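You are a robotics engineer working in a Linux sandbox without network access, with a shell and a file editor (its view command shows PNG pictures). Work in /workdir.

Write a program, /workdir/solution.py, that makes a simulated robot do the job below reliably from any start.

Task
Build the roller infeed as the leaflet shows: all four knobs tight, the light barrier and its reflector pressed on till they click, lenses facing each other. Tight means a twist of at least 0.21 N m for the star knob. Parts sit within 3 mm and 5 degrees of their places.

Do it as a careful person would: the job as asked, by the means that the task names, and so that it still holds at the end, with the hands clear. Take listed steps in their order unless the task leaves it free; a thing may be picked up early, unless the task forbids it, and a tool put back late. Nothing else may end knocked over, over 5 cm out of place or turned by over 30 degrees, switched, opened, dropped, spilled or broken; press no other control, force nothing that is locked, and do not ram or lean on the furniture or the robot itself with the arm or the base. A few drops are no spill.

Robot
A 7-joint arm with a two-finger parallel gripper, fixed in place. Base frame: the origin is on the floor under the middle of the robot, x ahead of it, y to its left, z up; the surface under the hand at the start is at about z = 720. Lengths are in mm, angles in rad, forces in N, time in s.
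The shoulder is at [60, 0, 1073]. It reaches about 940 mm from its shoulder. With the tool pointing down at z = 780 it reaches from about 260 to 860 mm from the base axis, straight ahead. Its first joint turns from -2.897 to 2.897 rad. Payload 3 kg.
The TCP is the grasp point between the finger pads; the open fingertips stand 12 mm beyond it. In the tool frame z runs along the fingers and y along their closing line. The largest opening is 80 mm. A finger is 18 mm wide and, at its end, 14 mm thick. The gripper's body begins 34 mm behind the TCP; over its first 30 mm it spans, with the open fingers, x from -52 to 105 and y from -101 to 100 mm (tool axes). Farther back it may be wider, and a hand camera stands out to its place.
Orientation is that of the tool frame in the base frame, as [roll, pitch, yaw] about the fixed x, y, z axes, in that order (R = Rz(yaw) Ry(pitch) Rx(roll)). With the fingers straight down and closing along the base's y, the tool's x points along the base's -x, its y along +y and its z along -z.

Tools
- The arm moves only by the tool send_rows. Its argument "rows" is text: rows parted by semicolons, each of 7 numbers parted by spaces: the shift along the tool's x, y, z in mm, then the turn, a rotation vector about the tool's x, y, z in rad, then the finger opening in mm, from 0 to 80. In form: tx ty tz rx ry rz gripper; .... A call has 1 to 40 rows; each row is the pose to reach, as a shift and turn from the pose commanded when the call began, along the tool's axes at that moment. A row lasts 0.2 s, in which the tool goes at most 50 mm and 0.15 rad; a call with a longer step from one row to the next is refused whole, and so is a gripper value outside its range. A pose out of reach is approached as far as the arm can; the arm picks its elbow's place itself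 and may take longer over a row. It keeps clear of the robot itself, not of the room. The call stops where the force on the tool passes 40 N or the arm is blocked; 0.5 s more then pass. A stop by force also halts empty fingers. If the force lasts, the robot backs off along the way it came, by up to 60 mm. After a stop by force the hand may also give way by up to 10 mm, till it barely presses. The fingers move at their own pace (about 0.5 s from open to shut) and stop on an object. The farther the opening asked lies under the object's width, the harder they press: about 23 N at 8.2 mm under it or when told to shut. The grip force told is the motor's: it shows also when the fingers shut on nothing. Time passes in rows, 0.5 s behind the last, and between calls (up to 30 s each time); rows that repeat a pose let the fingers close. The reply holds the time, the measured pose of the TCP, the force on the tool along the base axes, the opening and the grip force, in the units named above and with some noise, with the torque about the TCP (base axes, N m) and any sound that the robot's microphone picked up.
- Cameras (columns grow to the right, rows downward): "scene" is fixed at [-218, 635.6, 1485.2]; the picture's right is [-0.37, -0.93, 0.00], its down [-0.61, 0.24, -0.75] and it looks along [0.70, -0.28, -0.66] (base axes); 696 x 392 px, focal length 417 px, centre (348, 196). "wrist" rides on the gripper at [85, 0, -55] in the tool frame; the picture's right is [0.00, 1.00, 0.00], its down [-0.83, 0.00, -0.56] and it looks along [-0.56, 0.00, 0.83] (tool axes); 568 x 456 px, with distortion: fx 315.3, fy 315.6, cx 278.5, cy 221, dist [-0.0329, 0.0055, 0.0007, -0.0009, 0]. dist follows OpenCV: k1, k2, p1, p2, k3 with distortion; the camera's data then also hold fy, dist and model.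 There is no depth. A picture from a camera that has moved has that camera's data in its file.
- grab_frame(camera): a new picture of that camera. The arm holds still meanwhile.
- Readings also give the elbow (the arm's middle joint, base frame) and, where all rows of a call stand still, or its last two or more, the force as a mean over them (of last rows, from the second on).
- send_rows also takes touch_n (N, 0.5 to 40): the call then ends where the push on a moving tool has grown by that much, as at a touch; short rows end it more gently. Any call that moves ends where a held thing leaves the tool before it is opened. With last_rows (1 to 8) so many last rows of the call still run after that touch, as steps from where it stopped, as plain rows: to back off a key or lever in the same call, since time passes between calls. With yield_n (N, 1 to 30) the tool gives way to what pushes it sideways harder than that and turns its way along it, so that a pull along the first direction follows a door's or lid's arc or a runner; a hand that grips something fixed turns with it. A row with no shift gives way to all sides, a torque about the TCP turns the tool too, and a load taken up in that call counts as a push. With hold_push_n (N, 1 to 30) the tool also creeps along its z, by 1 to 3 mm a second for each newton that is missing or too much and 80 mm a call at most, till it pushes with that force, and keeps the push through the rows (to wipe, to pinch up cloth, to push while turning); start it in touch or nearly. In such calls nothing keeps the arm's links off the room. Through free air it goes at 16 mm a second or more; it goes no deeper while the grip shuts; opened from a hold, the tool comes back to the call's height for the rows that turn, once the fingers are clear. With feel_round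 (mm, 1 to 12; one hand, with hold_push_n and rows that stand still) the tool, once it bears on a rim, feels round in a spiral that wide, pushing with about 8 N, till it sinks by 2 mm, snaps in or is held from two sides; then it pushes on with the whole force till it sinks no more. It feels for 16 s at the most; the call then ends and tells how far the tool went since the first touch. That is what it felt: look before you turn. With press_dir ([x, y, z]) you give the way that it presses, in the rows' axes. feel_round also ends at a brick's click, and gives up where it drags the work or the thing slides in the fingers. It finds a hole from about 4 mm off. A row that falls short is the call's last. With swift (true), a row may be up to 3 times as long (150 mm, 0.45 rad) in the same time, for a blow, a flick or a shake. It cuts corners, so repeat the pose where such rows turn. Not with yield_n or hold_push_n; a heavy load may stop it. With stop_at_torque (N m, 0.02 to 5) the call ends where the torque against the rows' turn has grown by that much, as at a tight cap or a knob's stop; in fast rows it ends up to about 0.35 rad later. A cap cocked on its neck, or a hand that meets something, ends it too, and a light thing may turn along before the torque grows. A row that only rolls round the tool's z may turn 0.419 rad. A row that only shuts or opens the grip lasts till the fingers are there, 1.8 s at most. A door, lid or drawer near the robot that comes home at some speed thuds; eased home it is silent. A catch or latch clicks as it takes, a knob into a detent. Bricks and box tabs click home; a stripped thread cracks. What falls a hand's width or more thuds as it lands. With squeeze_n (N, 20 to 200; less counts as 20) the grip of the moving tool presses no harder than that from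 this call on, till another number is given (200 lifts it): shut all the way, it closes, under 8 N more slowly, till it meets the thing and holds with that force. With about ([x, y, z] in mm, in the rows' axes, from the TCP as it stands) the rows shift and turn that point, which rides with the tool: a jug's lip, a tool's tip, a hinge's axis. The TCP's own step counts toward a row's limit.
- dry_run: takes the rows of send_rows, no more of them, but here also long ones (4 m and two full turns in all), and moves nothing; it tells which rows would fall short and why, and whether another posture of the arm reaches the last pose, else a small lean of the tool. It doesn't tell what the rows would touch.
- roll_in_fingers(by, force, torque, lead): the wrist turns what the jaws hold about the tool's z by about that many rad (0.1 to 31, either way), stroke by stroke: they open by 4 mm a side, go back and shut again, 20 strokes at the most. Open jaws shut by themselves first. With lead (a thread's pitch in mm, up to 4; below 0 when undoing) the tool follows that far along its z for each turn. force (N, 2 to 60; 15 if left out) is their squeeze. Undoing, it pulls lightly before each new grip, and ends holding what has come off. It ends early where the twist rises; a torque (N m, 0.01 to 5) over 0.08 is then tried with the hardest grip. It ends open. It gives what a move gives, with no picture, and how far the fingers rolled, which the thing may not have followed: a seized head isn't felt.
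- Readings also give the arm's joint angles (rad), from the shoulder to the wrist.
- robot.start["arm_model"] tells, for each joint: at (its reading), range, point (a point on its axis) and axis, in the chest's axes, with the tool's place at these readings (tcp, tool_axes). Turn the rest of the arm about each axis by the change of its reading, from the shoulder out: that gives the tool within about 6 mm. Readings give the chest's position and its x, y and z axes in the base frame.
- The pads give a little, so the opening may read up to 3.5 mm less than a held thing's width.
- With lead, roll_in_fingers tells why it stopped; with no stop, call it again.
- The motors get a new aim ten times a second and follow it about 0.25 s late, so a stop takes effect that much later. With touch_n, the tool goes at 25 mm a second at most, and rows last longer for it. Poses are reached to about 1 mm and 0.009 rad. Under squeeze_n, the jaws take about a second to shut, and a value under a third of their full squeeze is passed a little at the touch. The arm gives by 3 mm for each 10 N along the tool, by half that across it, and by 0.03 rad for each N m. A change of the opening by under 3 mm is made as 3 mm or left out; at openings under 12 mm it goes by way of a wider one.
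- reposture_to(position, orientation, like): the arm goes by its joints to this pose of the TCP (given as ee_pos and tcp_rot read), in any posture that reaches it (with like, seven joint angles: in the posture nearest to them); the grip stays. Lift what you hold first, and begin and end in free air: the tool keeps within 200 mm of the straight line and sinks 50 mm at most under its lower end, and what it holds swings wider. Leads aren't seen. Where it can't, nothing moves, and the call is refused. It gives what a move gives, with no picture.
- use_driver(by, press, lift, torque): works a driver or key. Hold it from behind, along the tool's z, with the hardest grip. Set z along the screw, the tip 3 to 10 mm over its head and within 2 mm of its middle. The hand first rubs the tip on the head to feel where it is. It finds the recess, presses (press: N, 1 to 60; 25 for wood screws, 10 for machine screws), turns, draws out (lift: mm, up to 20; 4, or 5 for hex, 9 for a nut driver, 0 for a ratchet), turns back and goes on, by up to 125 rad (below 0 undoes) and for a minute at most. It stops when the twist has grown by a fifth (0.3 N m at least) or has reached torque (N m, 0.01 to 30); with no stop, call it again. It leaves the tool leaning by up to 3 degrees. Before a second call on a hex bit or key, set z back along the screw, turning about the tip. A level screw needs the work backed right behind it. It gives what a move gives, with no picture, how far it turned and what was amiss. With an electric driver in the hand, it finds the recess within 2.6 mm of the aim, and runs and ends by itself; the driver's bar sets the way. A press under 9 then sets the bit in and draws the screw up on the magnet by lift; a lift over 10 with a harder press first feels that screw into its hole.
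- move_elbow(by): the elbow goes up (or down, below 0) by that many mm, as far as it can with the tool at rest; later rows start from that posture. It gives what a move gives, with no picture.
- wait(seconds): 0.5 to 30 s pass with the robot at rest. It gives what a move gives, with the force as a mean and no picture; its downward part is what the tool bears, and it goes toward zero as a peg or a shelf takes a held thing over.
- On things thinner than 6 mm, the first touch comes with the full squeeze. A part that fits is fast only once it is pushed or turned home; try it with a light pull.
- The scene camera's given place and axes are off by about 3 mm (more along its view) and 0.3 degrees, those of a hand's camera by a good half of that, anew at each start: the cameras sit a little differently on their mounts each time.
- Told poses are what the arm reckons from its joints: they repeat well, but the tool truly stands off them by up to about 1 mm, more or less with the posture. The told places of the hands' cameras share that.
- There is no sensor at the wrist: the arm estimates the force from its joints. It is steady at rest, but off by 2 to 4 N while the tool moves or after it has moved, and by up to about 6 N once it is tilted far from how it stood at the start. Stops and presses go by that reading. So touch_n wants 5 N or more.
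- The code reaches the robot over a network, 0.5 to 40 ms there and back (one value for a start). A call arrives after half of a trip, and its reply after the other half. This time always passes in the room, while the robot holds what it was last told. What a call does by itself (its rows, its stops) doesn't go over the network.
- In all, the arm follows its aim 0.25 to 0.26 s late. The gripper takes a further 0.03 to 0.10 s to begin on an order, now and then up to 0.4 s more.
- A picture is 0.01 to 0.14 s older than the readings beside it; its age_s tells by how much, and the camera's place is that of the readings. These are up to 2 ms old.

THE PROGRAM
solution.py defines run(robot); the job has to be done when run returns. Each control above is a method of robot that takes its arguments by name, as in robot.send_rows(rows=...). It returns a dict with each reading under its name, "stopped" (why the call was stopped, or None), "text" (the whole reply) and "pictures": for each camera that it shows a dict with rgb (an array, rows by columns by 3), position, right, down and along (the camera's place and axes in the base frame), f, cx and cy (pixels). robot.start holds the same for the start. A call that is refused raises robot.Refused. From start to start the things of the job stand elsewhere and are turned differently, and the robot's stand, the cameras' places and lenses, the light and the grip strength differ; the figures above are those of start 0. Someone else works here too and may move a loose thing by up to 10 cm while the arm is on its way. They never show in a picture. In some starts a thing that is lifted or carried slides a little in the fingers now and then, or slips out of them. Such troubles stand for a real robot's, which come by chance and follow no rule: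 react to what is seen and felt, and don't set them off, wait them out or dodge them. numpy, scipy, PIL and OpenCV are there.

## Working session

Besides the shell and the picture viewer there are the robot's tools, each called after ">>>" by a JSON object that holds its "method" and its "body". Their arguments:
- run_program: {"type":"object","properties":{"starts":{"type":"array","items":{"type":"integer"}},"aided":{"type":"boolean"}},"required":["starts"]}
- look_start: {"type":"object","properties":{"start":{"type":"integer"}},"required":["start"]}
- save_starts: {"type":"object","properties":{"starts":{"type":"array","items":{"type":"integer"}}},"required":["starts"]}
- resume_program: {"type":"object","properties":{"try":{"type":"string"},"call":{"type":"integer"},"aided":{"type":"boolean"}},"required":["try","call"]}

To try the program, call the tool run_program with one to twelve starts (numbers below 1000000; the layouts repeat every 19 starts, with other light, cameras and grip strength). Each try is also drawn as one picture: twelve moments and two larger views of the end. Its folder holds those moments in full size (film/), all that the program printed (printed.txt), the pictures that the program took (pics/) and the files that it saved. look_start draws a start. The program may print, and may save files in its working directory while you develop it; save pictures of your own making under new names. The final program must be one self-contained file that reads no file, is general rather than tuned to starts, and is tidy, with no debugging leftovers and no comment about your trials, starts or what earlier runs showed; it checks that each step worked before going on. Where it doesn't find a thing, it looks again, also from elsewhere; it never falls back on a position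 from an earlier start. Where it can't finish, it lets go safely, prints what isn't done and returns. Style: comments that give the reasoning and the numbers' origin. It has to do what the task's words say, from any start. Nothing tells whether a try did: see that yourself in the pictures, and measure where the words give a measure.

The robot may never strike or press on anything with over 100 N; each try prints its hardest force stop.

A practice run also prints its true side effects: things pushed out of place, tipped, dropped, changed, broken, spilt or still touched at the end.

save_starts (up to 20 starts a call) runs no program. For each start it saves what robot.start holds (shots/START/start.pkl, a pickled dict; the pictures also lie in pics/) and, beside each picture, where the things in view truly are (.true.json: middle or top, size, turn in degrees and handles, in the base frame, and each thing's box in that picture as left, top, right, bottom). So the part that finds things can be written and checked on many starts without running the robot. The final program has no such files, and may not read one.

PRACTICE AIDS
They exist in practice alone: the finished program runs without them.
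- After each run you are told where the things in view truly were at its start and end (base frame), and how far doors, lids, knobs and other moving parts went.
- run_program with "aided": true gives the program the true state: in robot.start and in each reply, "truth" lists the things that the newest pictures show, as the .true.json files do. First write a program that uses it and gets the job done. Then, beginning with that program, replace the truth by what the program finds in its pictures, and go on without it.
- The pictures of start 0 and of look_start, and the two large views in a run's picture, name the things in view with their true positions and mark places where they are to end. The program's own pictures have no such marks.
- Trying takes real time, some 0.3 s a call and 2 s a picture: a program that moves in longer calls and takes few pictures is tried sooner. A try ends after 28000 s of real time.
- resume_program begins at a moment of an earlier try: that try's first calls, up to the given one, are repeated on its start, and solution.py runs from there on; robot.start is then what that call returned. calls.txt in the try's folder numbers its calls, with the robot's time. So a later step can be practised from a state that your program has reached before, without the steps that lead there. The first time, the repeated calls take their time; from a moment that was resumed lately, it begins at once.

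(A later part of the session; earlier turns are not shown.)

```bash
cd /workdir; cat src/60_job*
```

```text
# ---------------------------------------------------------------------------
# The job.
# ---------------------------------------------------------------------------

TRIES = 16  # for one seat. A part needs up to three carries, and each slip as many again
IN_PLACE = 4.0  # mm. A part that isn't home stands at least 9 mm proud
LOBE = HALF / 5  # the jaws fit a knob's star at every such turn
KNOB_GRIP = 42.0  # the TCP over a knob's seat: the fingertips then pass over the rail's flange
# Squeezed so, the jaws slide over the lobes at about 0.5 N m: twice the task's twist, and
# well under what the thread bears.
KNOB_SQUEEZE = 25
KNOB_TWIST = 0.35  # N m: the task's 0.21, and what the arm's reading of it may be off by


def seat_of(part):
    return next(seat for seat in SEATS if seat.kind is part.kind)


class Job:
    def __init__(self, robot):
        self.bench = Bench(robot)
        self.arm = self.bench.arm
        self.part = self.hold = None  # what the hand holds, and how
        self.misses = 0  # the setbacks with this hold
        self.focus = None  # where the work is going on
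        self.blocked = []  # poses that the tool failed to get to
        self.strokes = []  # poses from which it has tried to drag a part

    def build(self):
        self.bench.explore()
        for seat in SEATS:
            self.fill(seat)

    def fill(self, seat):
        """Works on one seat till a picture shows its part in place, and it is fast where it should be."""
        bench, upset, self.blocked, self.strokes, self.misses = self.bench, False, [], [], 0
        for _ in range(TRIES):
            try:
                if upset:
                    self.recover()
                upset, part = False, self.occupant(seat)
                if self.filled(seat):
                    bench.loose.remove(part)
                    bench.mounted.append(seat)
                    return
                if part and seat.kind is KNOB:
                    self.screw(part, seat)
                elif self.misses and not self.part:  # it had to be set down: something unseen may be in the seat
                    self.misses = 0
                    bench.search(apply(bench.frame, seat.pose[:3, 3]))
                else:
                    self.carry(seat)
            except (Setback, bench.robot.Refused) as why:
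                print(f"{seat.kind.name}: {why}")
                upset = True
        raise Setback(f"no try with the {seat.kind.name} worked")

    def occupant(self, seat):
        """The part that sits in the seat, if any. A knob does once it stands on its stud."""
        T = self.bench.frame @ seat.pose
        for part in self.bench.loose:
            if part.kind is seat.kind and part is not self.part:
                off = inverse(T) @ part.pose
                if (np.hypot(*off[:2, 3]) < IN_PLACE and abs(off[2, 3]) < 9 and off[2, 2] > 0.99 if part.kind is KNOB
                        else part.kind.shape.apart(part.pose, T) < IN_PLACE):
                    return part
        return None

    def filled(self, seat):
        part = self.occupant(seat)
        return part and (part.fast or seat.kind in (ROLLER, STOP, RAIL))

    def obstructs(self, part, seat):
        """Whether some of a part is in a seat, or just over it."""
        corners = seat.kind.shape.corners
        points = apply(inverse(self.bench.frame @ seat.pose) @ part.pose, part.kind.shape.skin(6))
        return ((points > corners.min(0) + 2) & (points < corners.max(0) - 2 + HOVER * Z)).all(1).any()

    def recover(self):
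        """After a setback: keeps what the hand still holds, or else backs off and looks round."""
        arm = self.arm
        if self.part and self.grips():
            self.misses += 1
            if self.misses == 2:
                self.bench.check_frame(self.part, self.hold)
            return
        if self.part:
            self.bench.loose.remove(self.part)
            self.part, self.focus = None, arm.tool[:3, 3]
        elif arm.opening == 0:
            arm.set_jaws(arm.gap + 10)
        arm.back_off(touch_n=15)
        self.bench.search(self.focus)

    def grips(self):
        """Whether the opening suits the held width; the pads give by up to 3.5 mm."""
        return max(1.2, self.hold.width - 4.5) < self.arm.gap < self.hold.width + 2.2

    # Choosing.

    def plan(self, parts, seat, least=0, spots=None):
        """(part, move) for the part that gets to the seat with the fewest stopovers, or None."""
        bench, relief = self.bench, functools.cache(self.bench.relief)
        spots = bench.spots if spots is None else spots
        for margin in MARGINS:
            planners = [Planner(seat, bench.frame, relief(part, margin), relief(part, MARGINS[0]), spots, self.blocked)
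                        for part in parts]
            for stops, (part, planner) in itertools.product(range(least, 4), zip(parts, planners)):
                if move := planner.plan(part.pose, stops, planner.relief, self.hold if part is self.part else None):
                    return part, move
        return None

    def clearing(self, part, point):
        """The function that plans how a part gets out of the way round a point."""
        spots = self.bench.spots[np.linalg.norm(self.bench.spots - point[:2], axis=1) > 170]
        return lambda: self.plan([part], seat_of(part), 1, spots)

    def choose(self, seat):
        """The part to carry next, and the function that plans for it.

        A part that is in the way, or that the seat's own part would wall in, is cleared away first, and
        so is one that leaves the hand no room. One that has fallen on the frame goes before its like.
        """
        bench, place = self.bench, apply(self.bench.frame, seat.pose[:3, 3])
        for part in bench.near(place, 150):
            if part.kind is not seat.kind:
                bench.mounted.append(seat)
                walled_in = not self.plan([part], seat_of(part))
                bench.mounted.pop()
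                if self.obstructs(part, seat) or walled_in and self.clearing(part, place)():
                    return part, self.clearing(part, place)
        parts = [p for p in bench.near(place) if p.kind is seat.kind]
        parts = [p for p in parts if self.obstructs(p, seat)] or parts
        fallen = [p for p in parts if (np.abs(apply(inverse(bench.frame), p.middle)[:2]) < (155, 90)).all()]
        self.focus = parts[0].middle if parts else place
        if not parts:
            raise Setback("none is to be seen")
        if planned := self.plan(fallen, seat) or self.plan(parts, seat):
            return planned[0], lambda: self.plan([planned[0]], seat)
        for point in (parts[0].middle, place):
            for other in bench.near(point, 150):
                bench.loose.remove(other)
                hinders = other is not parts[0] and self.plan(parts[:1], seat)
                bench.loose.append(other)
                if hinders and self.clearing(other, point)():
                    return other, self.clearing(other, point)
        return parts[0], lambda: self.plan(parts[:1], seat)  # a closer look may show more room

    # Carrying.

    def carry(self, seat):
        """Takes a part one carry nearer to its seat."""
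        if self.part is None:
            move = self.take(seat, *self.choose(seat))
            if move is None:
                return
        else:
            self.part.pose = self.arm.tool @ inverse(self.hold.pose)
            own = seat if seat.kind is self.part.kind else seat_of(self.part)
            planned = self.misses < 5 and self.plan([self.part], own, int(self.misses > 2 or own is not seat))
            if not planned:
                self.put_down()
                raise Setback("it had to be put down anyhow")
            move = planned[1]
        self.deliver(move, seat)

    def take(self, seat, part, plan):
        """Looks at the part, plans, grips and lifts it. Returns the move, or None if the part is home after all."""
        bench, arm = self.bench, self.arm
        self.focus = part.middle
        planned = plan()
        heading = bearing((part.pose @ planned[1].hold.coming)[:3, 1]) - QUARTER if planned else None
        views = [bench.look_at(part.middle, 190, 0.55, heading, part)]
        if not bench.confirm(part, views):
            raise Setback("it isn't where it was")
        if self.filled(seat):
            return None
        if part.kind in (REFLECTOR, BARRIER):
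            bench.read_marks(part, views[0])
        planned = plan()
        if not planned:
            if not self.blocked:
                self.drag(part, plan)
            self.blocked.clear()
            raise Setback("the hand has no room to take it")
        move = planned[1]
        arm.opening = move.take
        self.blocked.append(part.pose @ move.hold.coming)  # till the hand has got there
        tool = part.pose @ move.hold.coming
        back = bench.relief(margin=4).standoff(tool, move.take)
        bench.travel(tool @ shift(z=-back))
        views.append(bench.look())
        if bench.covered(part, views[-1].eye) < 0.6 and not bench.confirm(part, views):
            raise Setback("it isn't where it was")
        tool = part.pose @ move.hold.coming
        if arm.follow([*divided([arm.aim, tool @ shift(z=8 - back), tool], 5, 0.1), tool], touch_n=8):
            arm.line(tool, 3, touch_n=8)  # the force reading drifts, so one touch may be false
        off = six_of(inverse(tool) @ arm.tool)
        if off[2] < -3:
            raise Setback("the hand met something on its way down")
        arm.set_jaws(0, squeeze_n=200)
        # The pads have centred the part and turned it flat to themselves.
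        self.part, self.misses, part.doubts = part, 0, 0
        self.hold = move.hold._replace(pose=move.hold.pose @ nudge(off * [1, 0, 1, 0, 1, 0]))
        if not self.grips():
            self.part = None
            raise Setback("the jaws didn't close on it as they should")
        self.blocked.pop()
        return move if self.lift(14) else None

    def drag(self, part, plan):
        """Draws a part a stroke toward where there is a plan for it.

        That frees it from what it lies against, brings it within reach, or tips a rail from its flange
        onto its base.
        """
        start, relief = part.pose, self.bench.relief(part, 0)
        skin = apply(start, part.kind.shape.skin(3))
        top = skin[skin[:, 2] > skin[:, 2].max() - 1].mean(0)
        headings = [bearing(T[:3, np.abs(T[2, :3]).argmin()]) for T in (start, self.bench.frame)]
        for far, heading, quarters in itertools.product((30, 90), headings, range(4)):
            way = turn(Z * (heading + quarters * QUARTER))[:3, 0]
            rooms = [relief.room(relief.tight, skin + by * way) for by in range(0, far + 1, 10)]
            if min(rooms) < min(rooms[0], 0) - 4 or part.kind is ROLLER and abs(way @ start[:3, 1]) > 0.5:
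                continue  # something is in its way, or it would have to skid
            part.pose = shift(*far * way) @ start
            if part.kind is RAIL and way @ start[:3, 2] < -0.9:
                part.pose = RAIL.snapped(turned_about(start, apply(start, [0, -16, 0]), QUARTER * np.cross(Z, way)))[0]
            helps, part.pose = plan(), start
            if helps and self.stroke(part, top, way):
                return

    def stroke(self, part, point, way):
        """Presses the shut fingertips on a point of a part and draws them along by their own breadth.

        Returns whether there was room. A stroke that left the part where it was isn't made again.
        """
        arm, relief = self.arm, functools.cache(self.bench.relief)
        swings = sorted(np.arange(-3, 7) * HALF / 6, key=abs)
        for margin, lean, swing in itertools.product(MARGINS, (0, 0.4, -0.4, 0.8, -0.8), swings):
            axes, room = down(radial(point) + swing, lean), relief(part, margin)
            tips = apply(axes, fingers(0).corners)
            tool = shift(*point - tips[tips[:, 2] < tips[:, 2].min() + 1].mean(0)) @ axes
            if not among(tool, self.strokes) and all(room.finger_room(T, 0, margin / 2 - 1) > 0 and room.admits(T)
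                                                     for T in (tool, shift(*28 * way) @ tool)):
                self.strokes.append(tool)
                arm.set_jaws(0)
                self.bench.travel(shift(z=15) @ tool)
                arm.line(shift(z=-1) @ tool, 2, touch_n=8)
                if arm.tool[2, 3] < tool[2, 3] + 3:  # or else the hand has come down on something else
                    arm.press([*[arm.aim] * 5, *divided([arm.aim, shift(*28 * way) @ arm.aim], 2, 1)], 10)
                arm.back_off()
                return True
        return False

    def lift(self, by):
        """Lifts the held part with a light pull. If it holds fast, lets go and returns False."""
        arm, height = self.arm, self.arm.tool[2, 3]
        if arm.line(shift(z=by) @ arm.aim, 5, touch_n=12) and arm.tool[2, 3] < height + 6:
            self.part.fast = self.part.kind in (REFLECTOR, BARRIER)
            self.release(self.arm.gap + 8, shift(z=height - arm.tool[2, 3]) @ arm.tool @ inverse(self.hold.pose))
            return False
        return True

    def release(self, opening, T, seated=False):
        """Lets go of the part at T, backs off and checks that it stays there."""
        part, arm = self.part, self.arm
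        part.pose, self.part, self.focus = T, None, T[:3, 3]
        arm.set_jaws(opening)
        arm.back_off(self.bench.relief(margin=4).standoff(arm.aim, opening))
        if not self.bench.confirm(part, [self.bench.look()], seated):
            raise Setback("it didn't stay as it was set down")

    def put_down(self):
        """Sets the held part down on open bench, however it sits in the fingers, and lets go."""
        bench, arm, part = self.bench, self.arm, self.part
        relief, load = bench.relief(part), carried(part.kind, self.hold)
        height = max(load[:, 2].max(), 15)
        for spot, swing in itertools.product(relief.handiest(bench.spots, arm.aim[:3, 3]), np.arange(-2, 3)):
            tool = shift(*spot, TABLE + height) @ down(radial([*spot, 0]) + MID_HEADING + 0.7 * swing)
            footprint = apply(tool, np.r_[load, fingers(80).skin(6)])
            if not relief.roomy[cells(footprint)].any() and relief.admits(tool):
                bench.travel(shift(z=10) @ tool, part, self.hold)
                arm.line(shift(z=12 - height) @ tool, 3, touch_n=8)
                self.blocked.clear()
                return self.release(80, arm.tool @ inverse(self.hold.pose))
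        raise Setback("no place to set it down")

    def see_hold(self, view):
        """Refits the part in the fingers, where it can only slide and turn flat on the pads.

        One view tells some of these moves poorly, so the hold stays nearly as it is unless another
        fits clearly better.
        """
        shape, tool, others = self.part.kind.shape, self.arm.tool, self.bench.things(self.part)
        T, ray = inverse(self.hold.pose), unit(self.part.middle - view.eye)
        across = unit(np.cross(tool[:3, 1], ray))
        sight = pose(self.part.middle, np.c_[across, np.cross(ray, across), ray])
        found = kept = fit([view], shape, tool @ T, (1, 0.4, 0.1, 0.004, 0.004, 0.004), sight, WIDE, others)
        if kept.tried < 15:
            return
        slides = [(shift(x), WIDE) for x in (0, 5, -5, 10, -10)]
        slides += [(turn(Y * angle) @ shift(z=z), COARSE) for angle in (0, 0.2, -0.2, 0.4, -0.4) for z in (0, 6)]
        for slide, rounds in slides:
            slid = fit([view], shape, tool @ slide @ T, (2, 0.3, 2, 0.01, 0.1, 0.01), tool, rounds, others)
            slid = slid._replace(share=slid.share * min(1.25 * slid.tried / kept.tried, 1))
            if slid.share > max(found.share, kept.share + 0.1):
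                found = slid
            if found.share > 0.9:  # no other can be clearly better
                break
        if found.share < FAIR:
            raise Setback("how it sits in the fingers can't be told")
        self.part.pose = slid_along([view], self.part.kind, found.pose, others, 20)
        self.hold = self.hold._replace(pose=inverse(self.part.pose) @ tool)

    def line_up(self, move):
        """Brings the held part just over its goal. Returns the goal as the last picture shows it."""
        bench, arm, part = self.bench, self.arm, self.part
        rise, goal = part.kind.rise + 4 if move.seated else 8, move.goal
        most_lean = part.kind.lean if move.seated else MOST_LEAN + 0.05
        relief = bench.relief(part, 0)
        self.blocked.append(goal @ self.hold.pose)  # till the hand has got there
        tool = goal @ self.hold.pose
        sag = apply(goal, part.kind.shape.corners)[:, 2].min() - apply(tool, carried(part.kind, self.hold))[:, 2].min()
        bench.travel(shift(z=rise + sag) @ tool, part, self.hold)
        self.blocked.pop()
        for _ in range(4 if self.hold.firm else 0):  # a part that droops comes level as it is set down
            view, part.pose = bench.look(), arm.tool @ inverse(self.hold.pose)
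            self.see_hold(view)
            if move.seated:
                goal = bench.frame_in(view) @ inverse(bench.frame) @ move.goal
            tool = goal @ self.hold.pose
            if angle_between(tool[:3, 2], -Z) > most_lean or not relief.admits(tool):
                raise Setback("it has turned in the fingers")
            off = part.kind.shape.apart(part.pose, shift(z=rise) @ goal)
            if arm.line(shift(z=rise) @ tool, 8, touch_n=15):
                raise Setback("it met something on its way down")
            if off < 2:
                break
        return goal

    def over(self, goal):
        """How far the held part stands over its goal."""
        return self.arm.tool[2, 3] - (goal @ self.hold.pose)[2, 3]

    def lower(self, goal, expected):
        """Lowers the held part till it touches, which should be about so far over its goal."""
        for _ in range(2):  # the force reading drifts, so one touch may be false
            self.arm.line(shift(z=-5) @ goal @ self.hold.pose, 2, touch_n=6)
            if self.over(goal) < expected + IN_PLACE:
                break

    def feel_in(self, force):
        """Feels round for the way in, and pushes the part down it. Returns whether it clicked."""
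        return self.arm.press([self.arm.aim] * 3, force, feel_round=3)

    def click_on(self, goal):
        """Presses a sensor onto its peg, which takes under 22 N. Returns whether it clicked."""
        if self.over(goal) > IN_PLACE and self.feel_in(22):
            return True
        centred = shift(z=self.over(goal)) @ goal @ self.hold.pose
        return self.over(goal) < IN_PLACE and self.arm.press([centred] * 10, 26)

    def deliver(self, move, seat):
        """Sets the held part down, or into its seat."""
        part, kind = self.part, self.part.kind
        if move.seated and kind is KNOB:
            headings = self.free_turn(part, seat)
            heading = bearing((move.goal @ self.hold.pose)[:3, 1]) - QUARTER
            move = move._replace(goal=move.goal @ turn(Z * (headings[0] - heading)))
        goal = self.line_up(move)
        if not move.seated:
            self.lower(goal, 1.5)
            home = self.over(goal) < 6
        elif kind is KNOB:
            self.lower(goal, 6.5)
            home = self.start_thread(goal, headings)
        elif kind in (REFLECTOR, BARRIER):
            self.lower(goal, 11)
            part.fast = home = self.click_on(goal)
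        else:
            self.lower(goal, 0)
            if self.over(goal) > IN_PLACE:
                self.feel_in(10)
            home = self.over(goal) < IN_PLACE
        if home:
            T = self.arm.tool @ inverse(self.hold.pose)
            self.release(move.leave, T if move.seated and kind is KNOB else goal, move.seated)
        elif self.lift(kind.rise):
            if not move.seated:  # something unforeseen lies there
                self.blocked.append(goal @ self.hold.pose)
            raise Setback("it didn't go home")

    # The knobs.

    def free_turn(self, knob, seat):
        """The longest clockwise run of headings, a quarter lobe apart, at which the hand has room on this knob."""
        place = apply(self.bench.frame @ seat.pose, KNOB_GRIP * Z)
        headings = radial(place) + MID_HEADING - LOBE / 4 * np.arange(-16, 17)
        for margin in MARGINS:
            relief = self.bench.relief(knob, margin)
            runs = itertools.groupby(headings, lambda heading: relief.admits(shift(*place) @ down(heading)))
            run = max((list(run) for free, run in runs if free), key=len, default=[])
            if len(run) > 8:
                return run[max(len(run) - 25, 0) // 2:][:25]
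        raise Setback("the hand has no room to turn it")

    def twist(self, axis, angle, **options):
        """Turns the hand clockwise about an upright axis through a point."""
        arm = self.arm
        rows = [turned_about(arm.aim, axis, -Z * a) for a in spaced(0, angle, 0.14)[1:]]
        return arm.follow(rows, free=False, **options)

    def start_thread(self, goal, headings):
        """Gives the knob its first turn on the stud. Returns whether the thread has caught."""
        self.arm.set_jaws(0, squeeze_n=KNOB_SQUEEZE)
        self.twist(goal[:3, 3], headings[0] - headings[-1])
        return self.over(goal) < 9

    def see_star(self, knob, seat):
        """Refits a knob on its stud. Returns its height over its seat."""
        view, others, T = self.bench.look(), self.bench.things(knob), self.bench.frame @ seat.pose
        found = max((fit([view], KNOB.shape, T @ shift(z=z) @ turn(Z * k * 2 * LOBE / 3), (1, 1, 3, 0.01, 0.01, 0.3),
                         others=others) for z in (0, 5) for k in range(3)), key=lambda f: f.share)
        if found.share < GOOD:
            raise Setback("it isn't on its stud")
        knob.pose = found.pose
        return found.pose[2, 3] - T[2, 3]

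    def screw(self, knob, seat):
        """Runs the knob down its stud, stroke by stroke, till the twist rises and a firm stroke leaves it behind."""
        bench, arm = self.bench, self.arm
        headings, opening = self.free_turn(knob, seat), 46
        stroke = (len(headings) - 5) // 4 * LOBE
        place = apply(bench.frame @ seat.pose, KNOB_GRIP * Z)
        self.focus = place

        def start():
            return shift(*place) @ down(headings[0] - (headings[0] - bearing(knob.pose[:3, 1])) % LOBE)

        def turn_by(angle, **options):
            arm.follow(divided(sweep(arm.aim, start(), 10, 0.1), 10, 0.14))
            arm.line(start())
            arm.set_jaws(0, squeeze_n=KNOB_SQUEEZE)
            stopped = self.twist(place, angle, **options)
            arm.set_jaws(opening)
            return stopped

        arm.opening = opening
        bench.travel(shift(z=25) @ start())
        height = self.see_star(knob, seat)
        arm.line(shift(z=25) @ start())
        if arm.line(start(), 5, touch_n=10):
            raise Setback("the hand met something on its way down")
        for _ in range(8):
            strokes = int((max(height, 0) + 1) * 2 * np.pi / stroke) + 1  # the pitch is 1 mm
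            twisted = any(turn_by(stroke, stop_at_torque=KNOB_TWIST) for _ in range(strokes))
            self.see_star(knob, seat)
            before = knob.pose
            turn_by(0.7)
            height = self.see_star(knob, seat)
            followed = (0.28 - turn_of(inverse(before) @ knob.pose)[2]) % (2 * LOBE) - 0.28
            if twisted and followed < 0.5 and height < 1.5:
                knob.fast = True
                arm.back_off()
                return
        raise Setback("it doesn't get tight")

    # Leaving.

    def leave(self):
        """Sets down what is still held, and takes the hand clear."""
        arm = self.arm
        with contextlib.suppress(Setback):
            if self.part and self.grips():
                self.put_down()
        if arm.opening == 0:  # it must be let go where it is: gently, on whatever lies below
            if self.part and self.grips():
                arm.line(shift(z=TABLE - arm.aim[2, 3]) @ arm.aim, 5, touch_n=6)
            arm.set_jaws(min(arm.gap + 10, 80))
            arm.back_off()
        self.bench.travel(aloft(radial(arm.aim[:3, 3])))


def run(robot):
    job = Job(robot)
    for step in (job.build, job.leave):
        try:
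            step()
        except (Setback, robot.Refused) as why:
            print(f"Stopped: {why}.")
    undone = [seat.kind.name for seat in SEATS[len(job.bench.mounted):]]
    print("Not mounted: " + ", ".join(undone) + "." if undone else "The roller infeed is built.")
```

```bash
cd /workdir; cat src/10_head* src/25_parts* src/35_search*
```

```text
"""Builds the roller infeed in the leaflet's order: six rollers, the end stop, two guide rails,
four star knobs, the reflector and the light barrier.

Seeing    Each part is modelled as a few prisms, whose edges are fitted to wrist pictures. The scene
          camera only tells roughly where the frame is. A survey round the frame then calibrates the
          wrist camera, finds the parts, and maps by stereo what else stands on the bench.
Planning  A hold is sought that leaves the hand and the arm room both where the part lies and at its
          seat. Where there is none, as for a knob on its side, the part is stood up on the bench first.
Doing     A part is looked at before it is gripped, and again in the fingers, together with the frame,
          just over its seat. It is lowered till it touches. The knobs are turned till the twist rises,
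          and the two sensors are pressed till they click.
Checking  A seat counts as filled only once a picture shows its part there. A step that goes wrong
          raises a Setback, upon which the robot looks round and plans anew from what it sees.

Lengths are in mm, angles in rad and forces in N.
"""

import collections
import contextlib
import functools
import itertools

import cv2
import numpy as np
from scipy import ndimage
from scipy.spatial.transform import Rotation


class Setback(Exception):
    """A step went wrong in a way that a new look and a new try may mend."""


# ---------------------------------------------------------------------------
# Poses, as 4 x 4 matrices.
# ---------------------------------------------------------------------------

X, Y, Z = np.eye(3)
QUARTER, HALF = np.pi / 2, np.pi  # of a turn
TABLE = 720.0  # height of the bench top, from the task
SHOULDER = np.array([60.0, 0.0, 1073.0])  # from the task


def unit(v):
    v = np.asarray(v, float)
    return v / np.maximum(np.linalg.norm(v, axis=-1, keepdims=True), 1e-9)


def pose(place=(0, 0, 0), axes=np.eye(3)):
    T = np.eye(4)
    T[:3, :3], T[:3, 3] = axes, place
    return T


def shift(x=0.0, y=0.0, z=0.0):
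    return pose((x, y, z))


def turn(vector):
    return pose(axes=Rotation.from_rotvec(np.asarray(vector, float)).as_matrix())


def turn_of(T):
    return Rotation.from_matrix(T[:3, :3]).as_rotvec()


def inverse(T):
    return pose(-T[:3, :3].T @ T[:3, 3], T[:3, :3].T)


def apply(T, points):
    return np.asarray(points, float) @ T[:3, :3].T + T[:3, 3]


def nudge(six):
    """The small move given by a shift and a rotation vector."""
    return shift(*six[:3]) @ turn(six[3:])


def six_of(T):
    return np.r_[T[:3, 3], turn_of(T)]


def turned_about(T, point, vector):
    """T after a turn about a point, both given in the base frame."""
    return shift(*point) @ turn(vector) @ shift(*-np.asarray(point)) @ T


def bearing(v):
    return float(np.arctan2(v[1], v[0]))


def wrap(angle):
    return (angle + np.pi) % (2 * np.pi) - np.pi


def angle_between(a, b):
    return float(np.arccos(np.clip(unit(a) @ unit(b), -1, 1)))


def spaced(a, b, pitch):
    """Even steps from a to b, both included, none longer than the pitch."""
    return np.linspace(a, b, int(np.ceil(np.linalg.norm(np.subtract(b, a)) / pitch)) + 1)


def level(T):
    """The pose on the bench top under T, with T's heading."""
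    return shift(T[0, 3], T[1, 3], TABLE) @ turn(Z * bearing(T[:3, 0]))


def cross2(a, b):
    return a[..., 0] * b[..., 1] - a[..., 1] * b[..., 0]


# ---------------------------------------------------------------------------
# The kit. Its sizes come from fitting these shapes to close wrist pictures;
# where each part goes is what the leaflet shows.
# ---------------------------------------------------------------------------

# The frame: origin on the bench under its middle, x toward the end stop, -y the label's side.
BEAM_TOP = 46.0
SLOTS = -133.0 + 47.0 * np.arange(6)
GROOVE = 141.0
STUDS = [(x, y) for y in (77.0, -77.0) for x in (-109.5, 31.5)]
PEG_X, PEG_Y = 118.0, 79.0  # the square peg is at -y, the flat one at +y
LENS_HEIGHT = 29.0  # over the foot of the light barrier and of the reflector


def frame_shape():
    inner, outer, end, notch_end = 58.1, 89.75, 154.85, 67.55
    beam = [(end, inner), (end, outer), (-end, outer), (-end, inner)]
    for x, half in [*((x, 4.75) for x in SLOTS), (GROOVE, 3.7)]:
        beam += [(x - half, inner), (x - half, notch_end), (x + half, notch_end), (x + half, inner)]
    beams = [Prism(np.array(beam) * [1, side], 0, BEAM_TOP, edges="hi") for side in (1, -1)]
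    bars = [box(x - 15, x + 15, -inner, inner, 0, 10, edges="") for x in (-130, 0, 135)]
    studs = [Prism(circle(3, x, y, 12), BEAM_TOP, BEAM_TOP + 10.5, edges="") for x, y in STUDS]
    pegs = [box(PEG_X - a, PEG_X + a, y - b, y + b, BEAM_TOP, BEAM_TOP + 11, edges="")
            for y, a, b in ((-PEG_Y, 4.6, 4.6), (PEG_Y, 9, 2.5))]
    return Shape("metal", *beams, *bars, *studs, *pegs)


FRAME = frame_shape()

# How a part can lie on the bench, and how often it must then be set down anew before the hand
# can take it the way that it is mounted.
Rest = collections.namedtuple("Rest", "pose stops")
# The middle between the pads, the line along which the jaws close, the width there, a cost for
# choosing it, by how much the TCP may stay short of that middle, and whether the part keeps from
# drooping. The fingertips must get well past the middle of what is round.
Pinch = collections.namedtuple("Pinch", "point across width cost shorts firm", defaults=[range(0, 13, 2), True])


class Kind:
    """A kind of part. Its own z points up once it is mounted.

    rests:  (rotation vector, stops) for each way to lie, and optionally the height of what it lies on
    twins:  rotation vectors that leave the part as it is
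    alike:  more that leave only its outline as it is
    double: a move that leaves its outline so nearly as it is that only a close look tells
    lean:   how far the tool may lean while it mounts the part
    rise:   how far over its seat the part is clear of the frame
    slants: angles by which the jaws may come askew, to reach farther; the part tips to meet the pads
    """

    def __init__(self, name, count, shape, rests, pinches, lean, rise, twins=(), alike=(), double=None, slants=()):
        self.name, self.count, self.shape, self.lean, self.rise = name, count, shape, lean, rise
        self.double = double
        self.slants = [0, *slants, *(-angle for angle in slants)]
        self.pinches = [Pinch(*p) for p in pinches]
        self.twins = [turned_about(np.eye(4), shape.middle, v) for v in (0 * Z, *twins)]
        self.alike = self.twins + [turned_about(np.eye(4), shape.middle, v) for v in alike]
        self.rests, self.looks = [], []
        for vector, stops, *raised in rests:
            T = turn(vector) @ shift(*-shape.middle)
            T = shift(z=sum(raised) - apply(T, shape.corners)[:, 2].min()) @ T
            if not raised:
                self.rests.append(Rest(T, stops))
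            if not any(np.allclose((T @ a)[2], U[2]) for a in self.alike for U in self.looks):
                self.looks.append(T)

    def snapped(self, T, tolerance=1):
        """The level ways to lie that are near T, the nearest first; then T itself.

        A tolerance of 1 is what a fit may be off by: 0.1 rad of tilt, or 6 mm of height.
        """
        if self is ROLLER:  # its spin means nothing: take the one with x level
            across = unit(np.cross(T[:3, 1], Z))
            T = pose(T[:3, 3], np.c_[across, T[:3, 1], np.cross(across, T[:3, 1])])
        middle, near = apply(T, self.shape.middle), []
        for rest in {tuple((look @ a)[2].round(2)): look @ a for look in self.looks for a in self.alike}.values():
            up = T[:3, :3] @ rest[2, :3]
            tilt, drop = angle_between(up, Z), middle[2] - TABLE - apply(rest, self.shape.middle)[2]
            if (off := np.hypot(tilt / 0.1, drop / 6)) < tolerance:
                near.append((off, shift(z=-drop) @ turned_about(T, middle, unit(np.cross(up, Z)) * tilt)))
        return [U for _, U in sorted(near, key=lambda pair: pair[0])] + [T]


def star_outline():
    angle = np.arange(40) * 2 * np.pi / 40
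    return (14.3 + 2.15 * np.cos(5 * angle))[:, None] * np.c_[-np.sin(angle), np.cos(angle)]


@functools.cache
def rail_shape(edges):
    """An angle along x with its upright flange at -y, and two holes for the studs."""
    angle = [(-16, 0), (16, 0), (16, 3.7), (-12, 3.7), (-12, 27.9), (-16, 27.9)]
    holes = [Prism(circle(3.8, x, 3, 16), 0, 3.7, edges="hi", solid=False) for x in (-70.7, 70.7)]
    return Shape("green", Prism(angle, -109.8, 109.8, "x", edges), *holes)


def sensor_kind(name, colour, width, depth):
    """A box that looks along its +y and has its socket in its foot."""
    return Kind(name, 1, Shape(colour, box(-width / 2, width / 2, -depth / 2, depth / 2, 0, 41.5)),
                rests=[(0 * X, 0), *((QUARTER * v, 1) for v in (X, -X, Y, -Y)), (HALF * X, 2)],
                pinches=[*(((0, 0, z), across, w, cost + (z < 20))
                           for z in (33.5, 8) for across, w, cost in ((X, width, 0), (Y, depth, 0.5))),
                         ((0, 0, 20.75), Z, 41.5, 1)],
                lean=0.1, rise=11, alike=HALF * np.eye(3))


# Origin at its middle, y along the axle. On their board the rollers lie 6 mm higher, and the
# fingertips clear its ribs with the TCP 4 mm over the axle.
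ROLLER = Kind("roller", 6,
              Shape("grey", Prism(circle(15), -51, 51, "y", "side"), Prism(circle(13.6), -52.4, 52.4, "y", "lo hi"),
                    Prism(circle(12.4), -55.3, 55.3, "y", "lo hi"), Prism(circle(3.9, facets=24), -66, 66, "y")),
              rests=[(0 * X, 0), (0 * X, 0, 6)],
              pinches=[*(((0, y, 0), X, 30, abs(y) / 30, (4, 6, 8)) for y in (0, 22, -22, 44, -44)),
                       *(((0, y, 0), X, 7.8, 6, (0, 2, 4, 6, 8), False) for y in (65, -65))],
              lean=0.6, rise=24, twins=[HALF * Z], slants=(0.15, 0.25, 0.33))
# The others have their origin under the middle of the face that they stand on when mounted.
STOP = Kind("end stop", 1,
            Shape("yellow", Prism([(8.9, 56), (3, 56), (3, 66.6), (-3, 66.6), (-3, 56), (-8.9, 56), (-8.9, -56),
                                   (-3, -56), (-3, -66.6), (3, -66.6), (3, -56), (8.9, -56)], 0, 64.8)),
            rests=[(0 * X, 0), (QUARTER * X, 1), (QUARTER * Y, 2)],
            pinches=[*(((0, y, z), X, 17.8, abs(y) / 60) for y in (0, 22, -22, 44, -44) for z in (53, 12)),
                     *(((0, y, 32.5), Z, 66, 1, range(4, 17, 2)) for y in (0, 42, -42))],
            lean=0.6, rise=34, twins=HALF * np.eye(3), slants=(0.22, 0.44, 0.66))
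RAIL = Kind("guide rail", 2, rail_shape("lo hi side"),
            rests=[(0 * X, 0), (QUARTER * X, np.inf)],  # from its flange it can only be tipped over
            pinches=[((x, *point), across, 4, abs(x) / 40) for x in (0, 30, -30, 85, -85)
                     for point, across in (((-14, 20), Y), ((8, 2), Z))],
            lean=0.45, rise=11, slants=(0.22, 0.44), double=turned_about(np.eye(4), (0, -16, 0), HALF * unit(Y + Z)))
# It lies on two lobes of its star, level or with its stem on the bench too. Jaws that close
# square to a lobe meet it evenly from both sides.
KNOB = Kind("star knob", 4,
            Shape("black", Prism(circle(7.8), 0, 12, edges="lo side"), Prism(circle(7.4), 12, 28.8, edges="side"),
                  Prism(star_outline(), 28.8, 41.4), middle=(0, 0, 20.7)),
            rests=[(0 * X, 0), (QUARTER * X, 1), ((QUARTER - 0.21) * X, 1), (HALF * X, 2)],
            pinches=[*(((0, 0, z), turn(Z * k * HALF / 5)[:3, 0], width, cost, range(least, 9, 2))
                       for z, width, cost, least in ((35, 31, 0, 4), (8, 15.6, 1, 0)) for k in range(5)),
                     ((0, 0, 20.7), Z, 41.4, 1)],
            lean=0.1, rise=7, twins=[Z * k * 2 * HALF / 5 for k in range(1, 5)])
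REFLECTOR = sensor_kind("reflector", "red", 25.7, 15.6)
BARRIER = sensor_kind("light barrier", "blue", 25.7, 19.5)
KINDS = (ROLLER, STOP, RAIL, KNOB, REFLECTOR, BARRIER)

# The seats in the frame's axes, in the leaflet's order. The rails' flanges face the rollers, and
# the lenses face each other.
Seat = collections.namedtuple("Seat", "kind pose")
SEATS = [*(Seat(ROLLER, shift(x, 0, 37)) for x in SLOTS),
         Seat(STOP, shift(GROOVE, 0, 12)),
         Seat(RAIL, shift(-39, 74, BEAM_TOP)),
         Seat(RAIL, shift(-39, -74, BEAM_TOP) @ turn(HALF * Z)),
         *(Seat(KNOB, shift(x, y, BEAM_TOP + 4)) for x, y in STUDS),
         Seat(REFLECTOR, shift(PEG_X, PEG_Y, BEAM_TOP) @ turn(HALF * Z)),
         Seat(BARRIER, shift(PEG_X, -PEG_Y, BEAM_TOP))]


# ---------------------------------------------------------------------------
# Searching for a part whose pose isn't known.
# ---------------------------------------------------------------------------

class Volume:
    """A box of cells over the bench, each with the share of the views that show a colour there.

    A view says nothing about the cells behind a known thing, nor about those before one of that colour.
    """

    def __init__(self, views, colour, region, cell, known=()):
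        self.origin, size = region
        self.cell, self.corner = cell, np.array([-size[0] / 2, -size[1] / 2, cell / 2])
        self.count = (np.array(size) // cell).astype(int)
        points = apply(self.origin, self.corner + cell * np.indices(self.count).reshape(3, -1).T)
        votes, voters = np.zeros((2, len(points)))
        alike = [thing for thing in known if thing[0].colour in (colour, "metal" if colour == "grey" else colour)]
        for view in views:
            pixels = view.project(points)
            inside = view.within(pixels)
            if inside.any():
                shade, depth = sample(np.dstack([view.solid(colour), view.depths(known) * view.clear(alike)]),
                                      pixels[inside]).T
                shown = np.linalg.norm(points[inside] - view.eye, axis=1) < depth
                votes[inside] += shade * shown
                voters[inside] += shown
        # A cell that no view shows counts as half filled.
        self.filled = (((votes + 0.1) / (voters + 0.2)) ** 2).reshape(self.count)

    def peaks(self, height, most):
        """Places at that height which are fuller than their surroundings."""
        layer = self.filled[..., int(min(height // self.cell, self.count[2] - 1))]
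        spot = ndimage.gaussian_filter(layer, 6 / self.cell) - ndimage.gaussian_filter(layer, 22 / self.cell)
        found = np.argwhere((spot == ndimage.maximum_filter(spot, 5)) & (spot > 0.08))
        found = found[np.argsort(-spot[tuple(found.T)])[:most]]
        return np.c_[self.corner[:2] + self.cell * found, np.full(len(found), height)]

    def score(self, shape, axes, middles):
        """How full each pose of the shape is, less how full the shell round it is.

        The shell counts half, as the cells behind a part look full too.
        """
        means = []
        for probes in shape.probes:
            points = (probes - shape.middle) @ axes.transpose(0, 2, 1) + middles[:, None]
            index = np.rint((points - self.corner) / self.cell).astype(int).clip(0, self.count - 1)
            filled = self.filled[index[..., 0], index[..., 1], index[..., 2]]
            means.append(np.where(points[..., 2] > -2, filled, 0).mean(1))
        return means[0] - means[1] / 2

    def search(self, shape, rests, anchor=None):
        """Likely (score, pose) of a shape, the best first: lying in one of these ways or, with none, anyhow.

        Its anchor is tried on every peak at many turns. The best turn of each sector then climbs
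        by steps along and about the shape's own axes.
        """
        lever = shape.middle - (shape.probes[0].mean(0) if anchor is None else anchor)
        if rests:
            yaws = Rotation.from_rotvec(np.outer(np.radians(np.arange(0, 360, 7.5)), Z)).as_matrix()
            tries = [((yaws @ rest[:3, :3]).reshape(8, -1, 3, 3), place) for rest in rests
                     for place in self.peaks(apply(rest, shape.middle - lever)[2], 40)]
        else:
            jitter = Rotation.from_rotvec(np.random.default_rng(0).uniform(-0.7, 0.7, (16, 3))).as_matrix()
            sectors = Rotation.create_group("O").as_matrix()[:, None] @ jitter
            tries = [(sectors, place) for height in range(10, self.cell * self.count[2], 12)
                     for place in self.peaks(height, 5)]
        if not tries:
            return []
        axes, middles = [], []
        for sectors, place in tries:
            turns = sectors.reshape(-1, 3, 3)
            scores = self.score(shape, turns, place + turns @ lever).reshape(len(sectors), -1)
            axes += list(sectors[np.arange(len(sectors)), scores.argmax(1)])
            middles += [place] * len(sectors)
        axes = np.array(axes)
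        middles = middles + axes @ lever
        scores = self.score(shape, axes, middles)
        for size in np.geomspace(max(shape.radius / 3, 8), 1.5, 10):
            for move in np.r_[np.eye(6), -np.eye(6)] * size:
                shifts, turns = axes @ move[:3], axes @ move[3:] / shape.radius
                if rests:
                    shifts, turns = shifts * (X + Y), turns * Z
                k = np.flatnonzero(np.linalg.norm(shifts + turns * shape.radius, axis=1) > size / 2)
                if len(k):
                    tried = Rotation.from_rotvec(turns[k]).as_matrix() @ axes[k], middles[k] + shifts[k]
                    new = self.score(shape, *tried)
                    up = new > scores[k]
                    axes[k[up]], middles[k[up]], scores[k[up]] = tried[0][up], tried[1][up], new[up]
            keep = np.argsort(-scores)[:max(len(scores) * 2 // 3, 250)]
            axes, middles, scores = axes[keep], middles[keep], scores[keep]
        return [(score, self.origin @ pose(middle - turned @ shape.middle, turned))
                for score, turned, middle in zip(scores, axes, middles) if score > 0.25]


def rivals(shape, scored, places, ways):
    """Sorts poses into groups that claim the same place, each with its few different attitudes."""
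    groups, tops = [], []
    for score, T in scored:
        k = next((k for k, group in enumerate(groups) if shape.overlaps(T, shape, group[0])), None)
        if k is None and len(groups) < places:
            groups.append([T])
            tops.append(score)
        elif k is not None and len(groups[k]) < ways and score > 0.65 * tops[k]:
            moved = [shift(*apply(U, shape.middle) - apply(T, shape.middle)) @ T for U in groups[k]]
            if all(shape.apart(M, U) > min(0.09 * shape.radius, 4.5) for M, U in zip(moved, groups[k])):
                groups[k].append(T)
    return groups


LYING = (8, 8, 4, 0.01, 0.01, 0.3)  # how far a guess may be off for a part on the bench
ANYHOW = (8, 8, 8, 0.3, 0.3, 0.3)
# True fits put 0.7 to 1.0 of their edge points on an edge; look-alikes reach about 0.6. Less will
# do to bear out a pose that is known: some edges fade in a flat light, or against their own colour.
FAIR, GOOD, SURE = 0.45, 0.55, 0.7


def locate(views, kind, region, known, most, anyhow=False, hunches=()):
    """Up to so many fits of parts of this kind in the region, other than the known things.

    `hunches` are more groups of poses to try, for parts that their colour doesn't give away.
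    """
    shape, spread, found = kind.shape, ANYHOW if anyhow else LYING, []
    volume = Volume(views, shape.colour, region, 3 if anyhow else 4, known)
    scored = volume.search(shape, None if anyhow else kind.looks)
    for group, rounds in [*((group, COARSE) for group in rivals(shape, scored, most + 3, 12 if anyhow else 6)),
                          *((group, WIDE) for group in hunches)]:
        fits = [fit(views, shape, T, spread, rounds=rounds, others=known) for T in group]
        for vector in np.random.default_rng(0).normal(0, 0.2, (12 * anyhow, 3)):  # a near miss may be turned wrong
            best = max(fits, key=lambda f: f.share)
            if 0.4 < best.share < SURE:
                T = turned_about(best.pose, apply(best.pose, shape.middle), vector)
                fits.append(fit(views, shape, T, spread, others=known))
        fits = [f for f in fits if convincing(f, 2 * shape.radius) and credible(views, shape, f, known)]
        if fits:
            found.append(max(fits, key=lambda f: f.share))
        if sum(f.share > SURE for f in distinct(shape, found)) >= most:
            break
    return distinct(shape, found)[:most]


def slid_along(views, kind, T, others, most=60):
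    """A rail's long edges fit anywhere along it, so it is slid by up to so far to where its ends and holes show."""
    if kind is not RAIL:
        return T
    slides = np.arange(-most, most + 1)
    fits = [agreement(views, rail_shape("lo hi"), T @ shift(x), others) for x in slides]
    scores = np.array([f.share ** 2 * f.tried for f in fits])  # what is out of sight bears nothing out
    return fits[scores.argmax()].pose if scores.max() > 1.5 * scores[np.abs(slides) < 2].max() + 2 else T


def convincing(found, least):
    """Whether a fit with at least so many points agrees better than it might by chance."""
    return found.tried > least and found.share > GOOD + found.tried ** -0.5


def credible(views, shape, found, known, least=GOOD):
    """Whether a fit lies on edges, has the right colour and keeps out of the known things."""
    return (found.share > least and coloured(views, shape, found.pose, known) > 0.5
            and not any(shape.overlaps(found.pose, *thing, share=0.25) for thing in known))


def distinct(shape, fits):
    """The fits, the best first, without those that overlap a better one."""
    kept = []
    for f in sorted(fits, key=lambda f: -f.share):
        if not any(shape.overlaps(f.pose, shape, other.pose) for other in kept):
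            kept.append(f)
    return kept


def coloured(views, shape, T, others=()):
    """The share of the shape's visible bulk that has its colour in the pictures."""
    points, seen = apply(T, shape.probes[0]), [np.zeros(1)]
    for view in views:
        pixels = view.project(points)
        shown = view.within(pixels) & ~view.hidden(points, others)
        if shown.any():
            seen.append(sample(view.solid(shape.colour), pixels[shown]))
    return np.concatenate(seen).mean()


def locate_frame(views, region, cell):
    """The frame's best fit. Its two ends differ only in the notches, so both are tried."""
    poses = Volume(views, FRAME.colour, region, cell).search(FRAME, [np.eye(4)], anchor=np.array([0, 74, 30]))

    def best(guesses):
        return max((fit(views, FRAME, T, (15, 15, 1, 0.003, 0.003, 0.1), rounds=WIDE) for T in guesses),
                   key=lambda f: f.share ** 3 * f.tried)

    if not poses:
        raise Setback("nothing looks like the frame")
    rough = best(T for group in rivals(FRAME, poses, 4, 3) for T in group).pose
    return best(rough @ shift(x) @ turn(Z * a) for x in np.arange(-60, 61, 15) for a in (0, HALF))


def pushed_poses(views, assembly, T):
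    """Poses within 11 cm of T on the bench at which the members of an assembly have their colours."""
    steps, yaws = np.arange(-110, 111, 5.0), np.arange(-4, 5) * 0.08
    shifts = np.stack(np.meshgrid(steps, steps, [0], indexing="ij"), -1)
    scores = np.zeros((len(yaws), len(steps), len(steps)))
    for (k, yaw), view, (shape, U) in itertools.product(enumerate(yaws), views, assembly.members):
        inner, shell = (apply(T @ turn(Z * yaw) @ U, probes[:40]) for probes in shape.probes)
        filled = [sample(view.solid(shape.colour), view.project(points + shifts)).mean(2) for points in (inner, shell)]
        scores[k] += filled[0] - filled[1] / 2
    peaks = np.argwhere(scores == ndimage.maximum_filter(scores, 3))
    peaks = peaks[np.argsort(-scores[tuple(peaks.T)])[:6]]
    return [shift(steps[i], steps[j]) @ T @ turn(Z * yaws[k]) for k, i, j in peaks]


def calibrate(far, near, camera, frame):
    """Finds how the camera sits on its mount, together with the frame's pose, from views all round.

    The camera's spreads are the task's 3 mm and 0.3 degrees. The frame is held on the bench top, or
    its height would trade off against the camera's. The far views lead, as the same error is fewer
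    pixels there.
    """
    def placed(x):
        camera.mount = nudge(x[6:])
        return level(frame) @ nudge(x[:6])

    def residuals(x):
        T = placed(x)
        return np.concatenate([misses(v, T, m) for v, m in zip(views, found)])

    spread = np.array([5, 5, 0.1, 0.003, 0.003, 0.02, 3, 3, 3, 0.005, 0.005, 0.005])
    for x in [0 * spread, *np.random.default_rng(0).normal(0, spread / 2, (8, 12))]:
        for views, reach in [*((far, r) for r in (8, 5, 3)), *((far + near, r) for r in (8, 5, 3, 2, 2))]:
            found = [edge_matches(v, FRAME, placed(x), reach) for v in views]
            x = settle(residuals, x, spread, 0.6 * reach)
        # Only now are the notches sharp enough to be sure which end is which.
        best = max((agreement(near, FRAME, placed(x) @ turn(Z * a)) for a in (0, HALF)), key=lambda f: f.share)
        if best.share > 0.8:
            return best.pose
    raise Setback("the pictures of the frame don't agree")


def patch(view, T, centre, a, b, others):
    """Pixels of a small rectangle on a part's face, or None if the face is turned away or hidden."""
    steps = np.linspace(-1, 1, 5)
    points = apply(T, [centre + i * a + j * b for i in steps for j in steps])
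    outward = T[:3, :3] @ unit(np.cross(a, b))
    pixels = view.project(points)
    facing = outward @ unit(view.eye - points[12])
    if facing > 0.35 and view.within(pixels).all() and not view.hidden(points + outward, others).any():
        return pixels
    return None


def marks_agree(view, kind, T, others):
    """Whether a picture bears out that a sensor's lens and socket are where this pose has them.

    The lens is the one spot that lacks the housing's colour. The socket is a shaded pit in its end.
    """
    depth, height = kind.shape.corners[:, 1:].max(0)
    for side, z in itertools.product((1, -1), (LENS_HEIGHT, height - LENS_HEIGHT)):
        pixels = patch(view, T, np.array([0, side * depth, z]), 4 * Z * side, 5 * X, others)
        if pixels is not None:
            if (sample(view.shade(kind.shape.colour), pixels).mean() < 0.5) != (side > 0 and z == LENS_HEIGHT):
                return False
    for side, z in ((-1, 0), (1, height)):
        parts = [patch(view, T, np.array([0, y, z]), 3.5 * X * side, w * Y, others)
                 for y, w in ((0, 1.5), (depth - 2.2, 0.6), (2.2 - depth, 0.6))]
        if all(p is not None for p in parts):
            middle, *rim = (np.log(sample(np.float32(view.rgb.max(2)), p).mean() + 4) for p in parts)
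            if (abs(middle - np.mean(rim)) > 0.12) != (side < 0):
                return False
    return True
```

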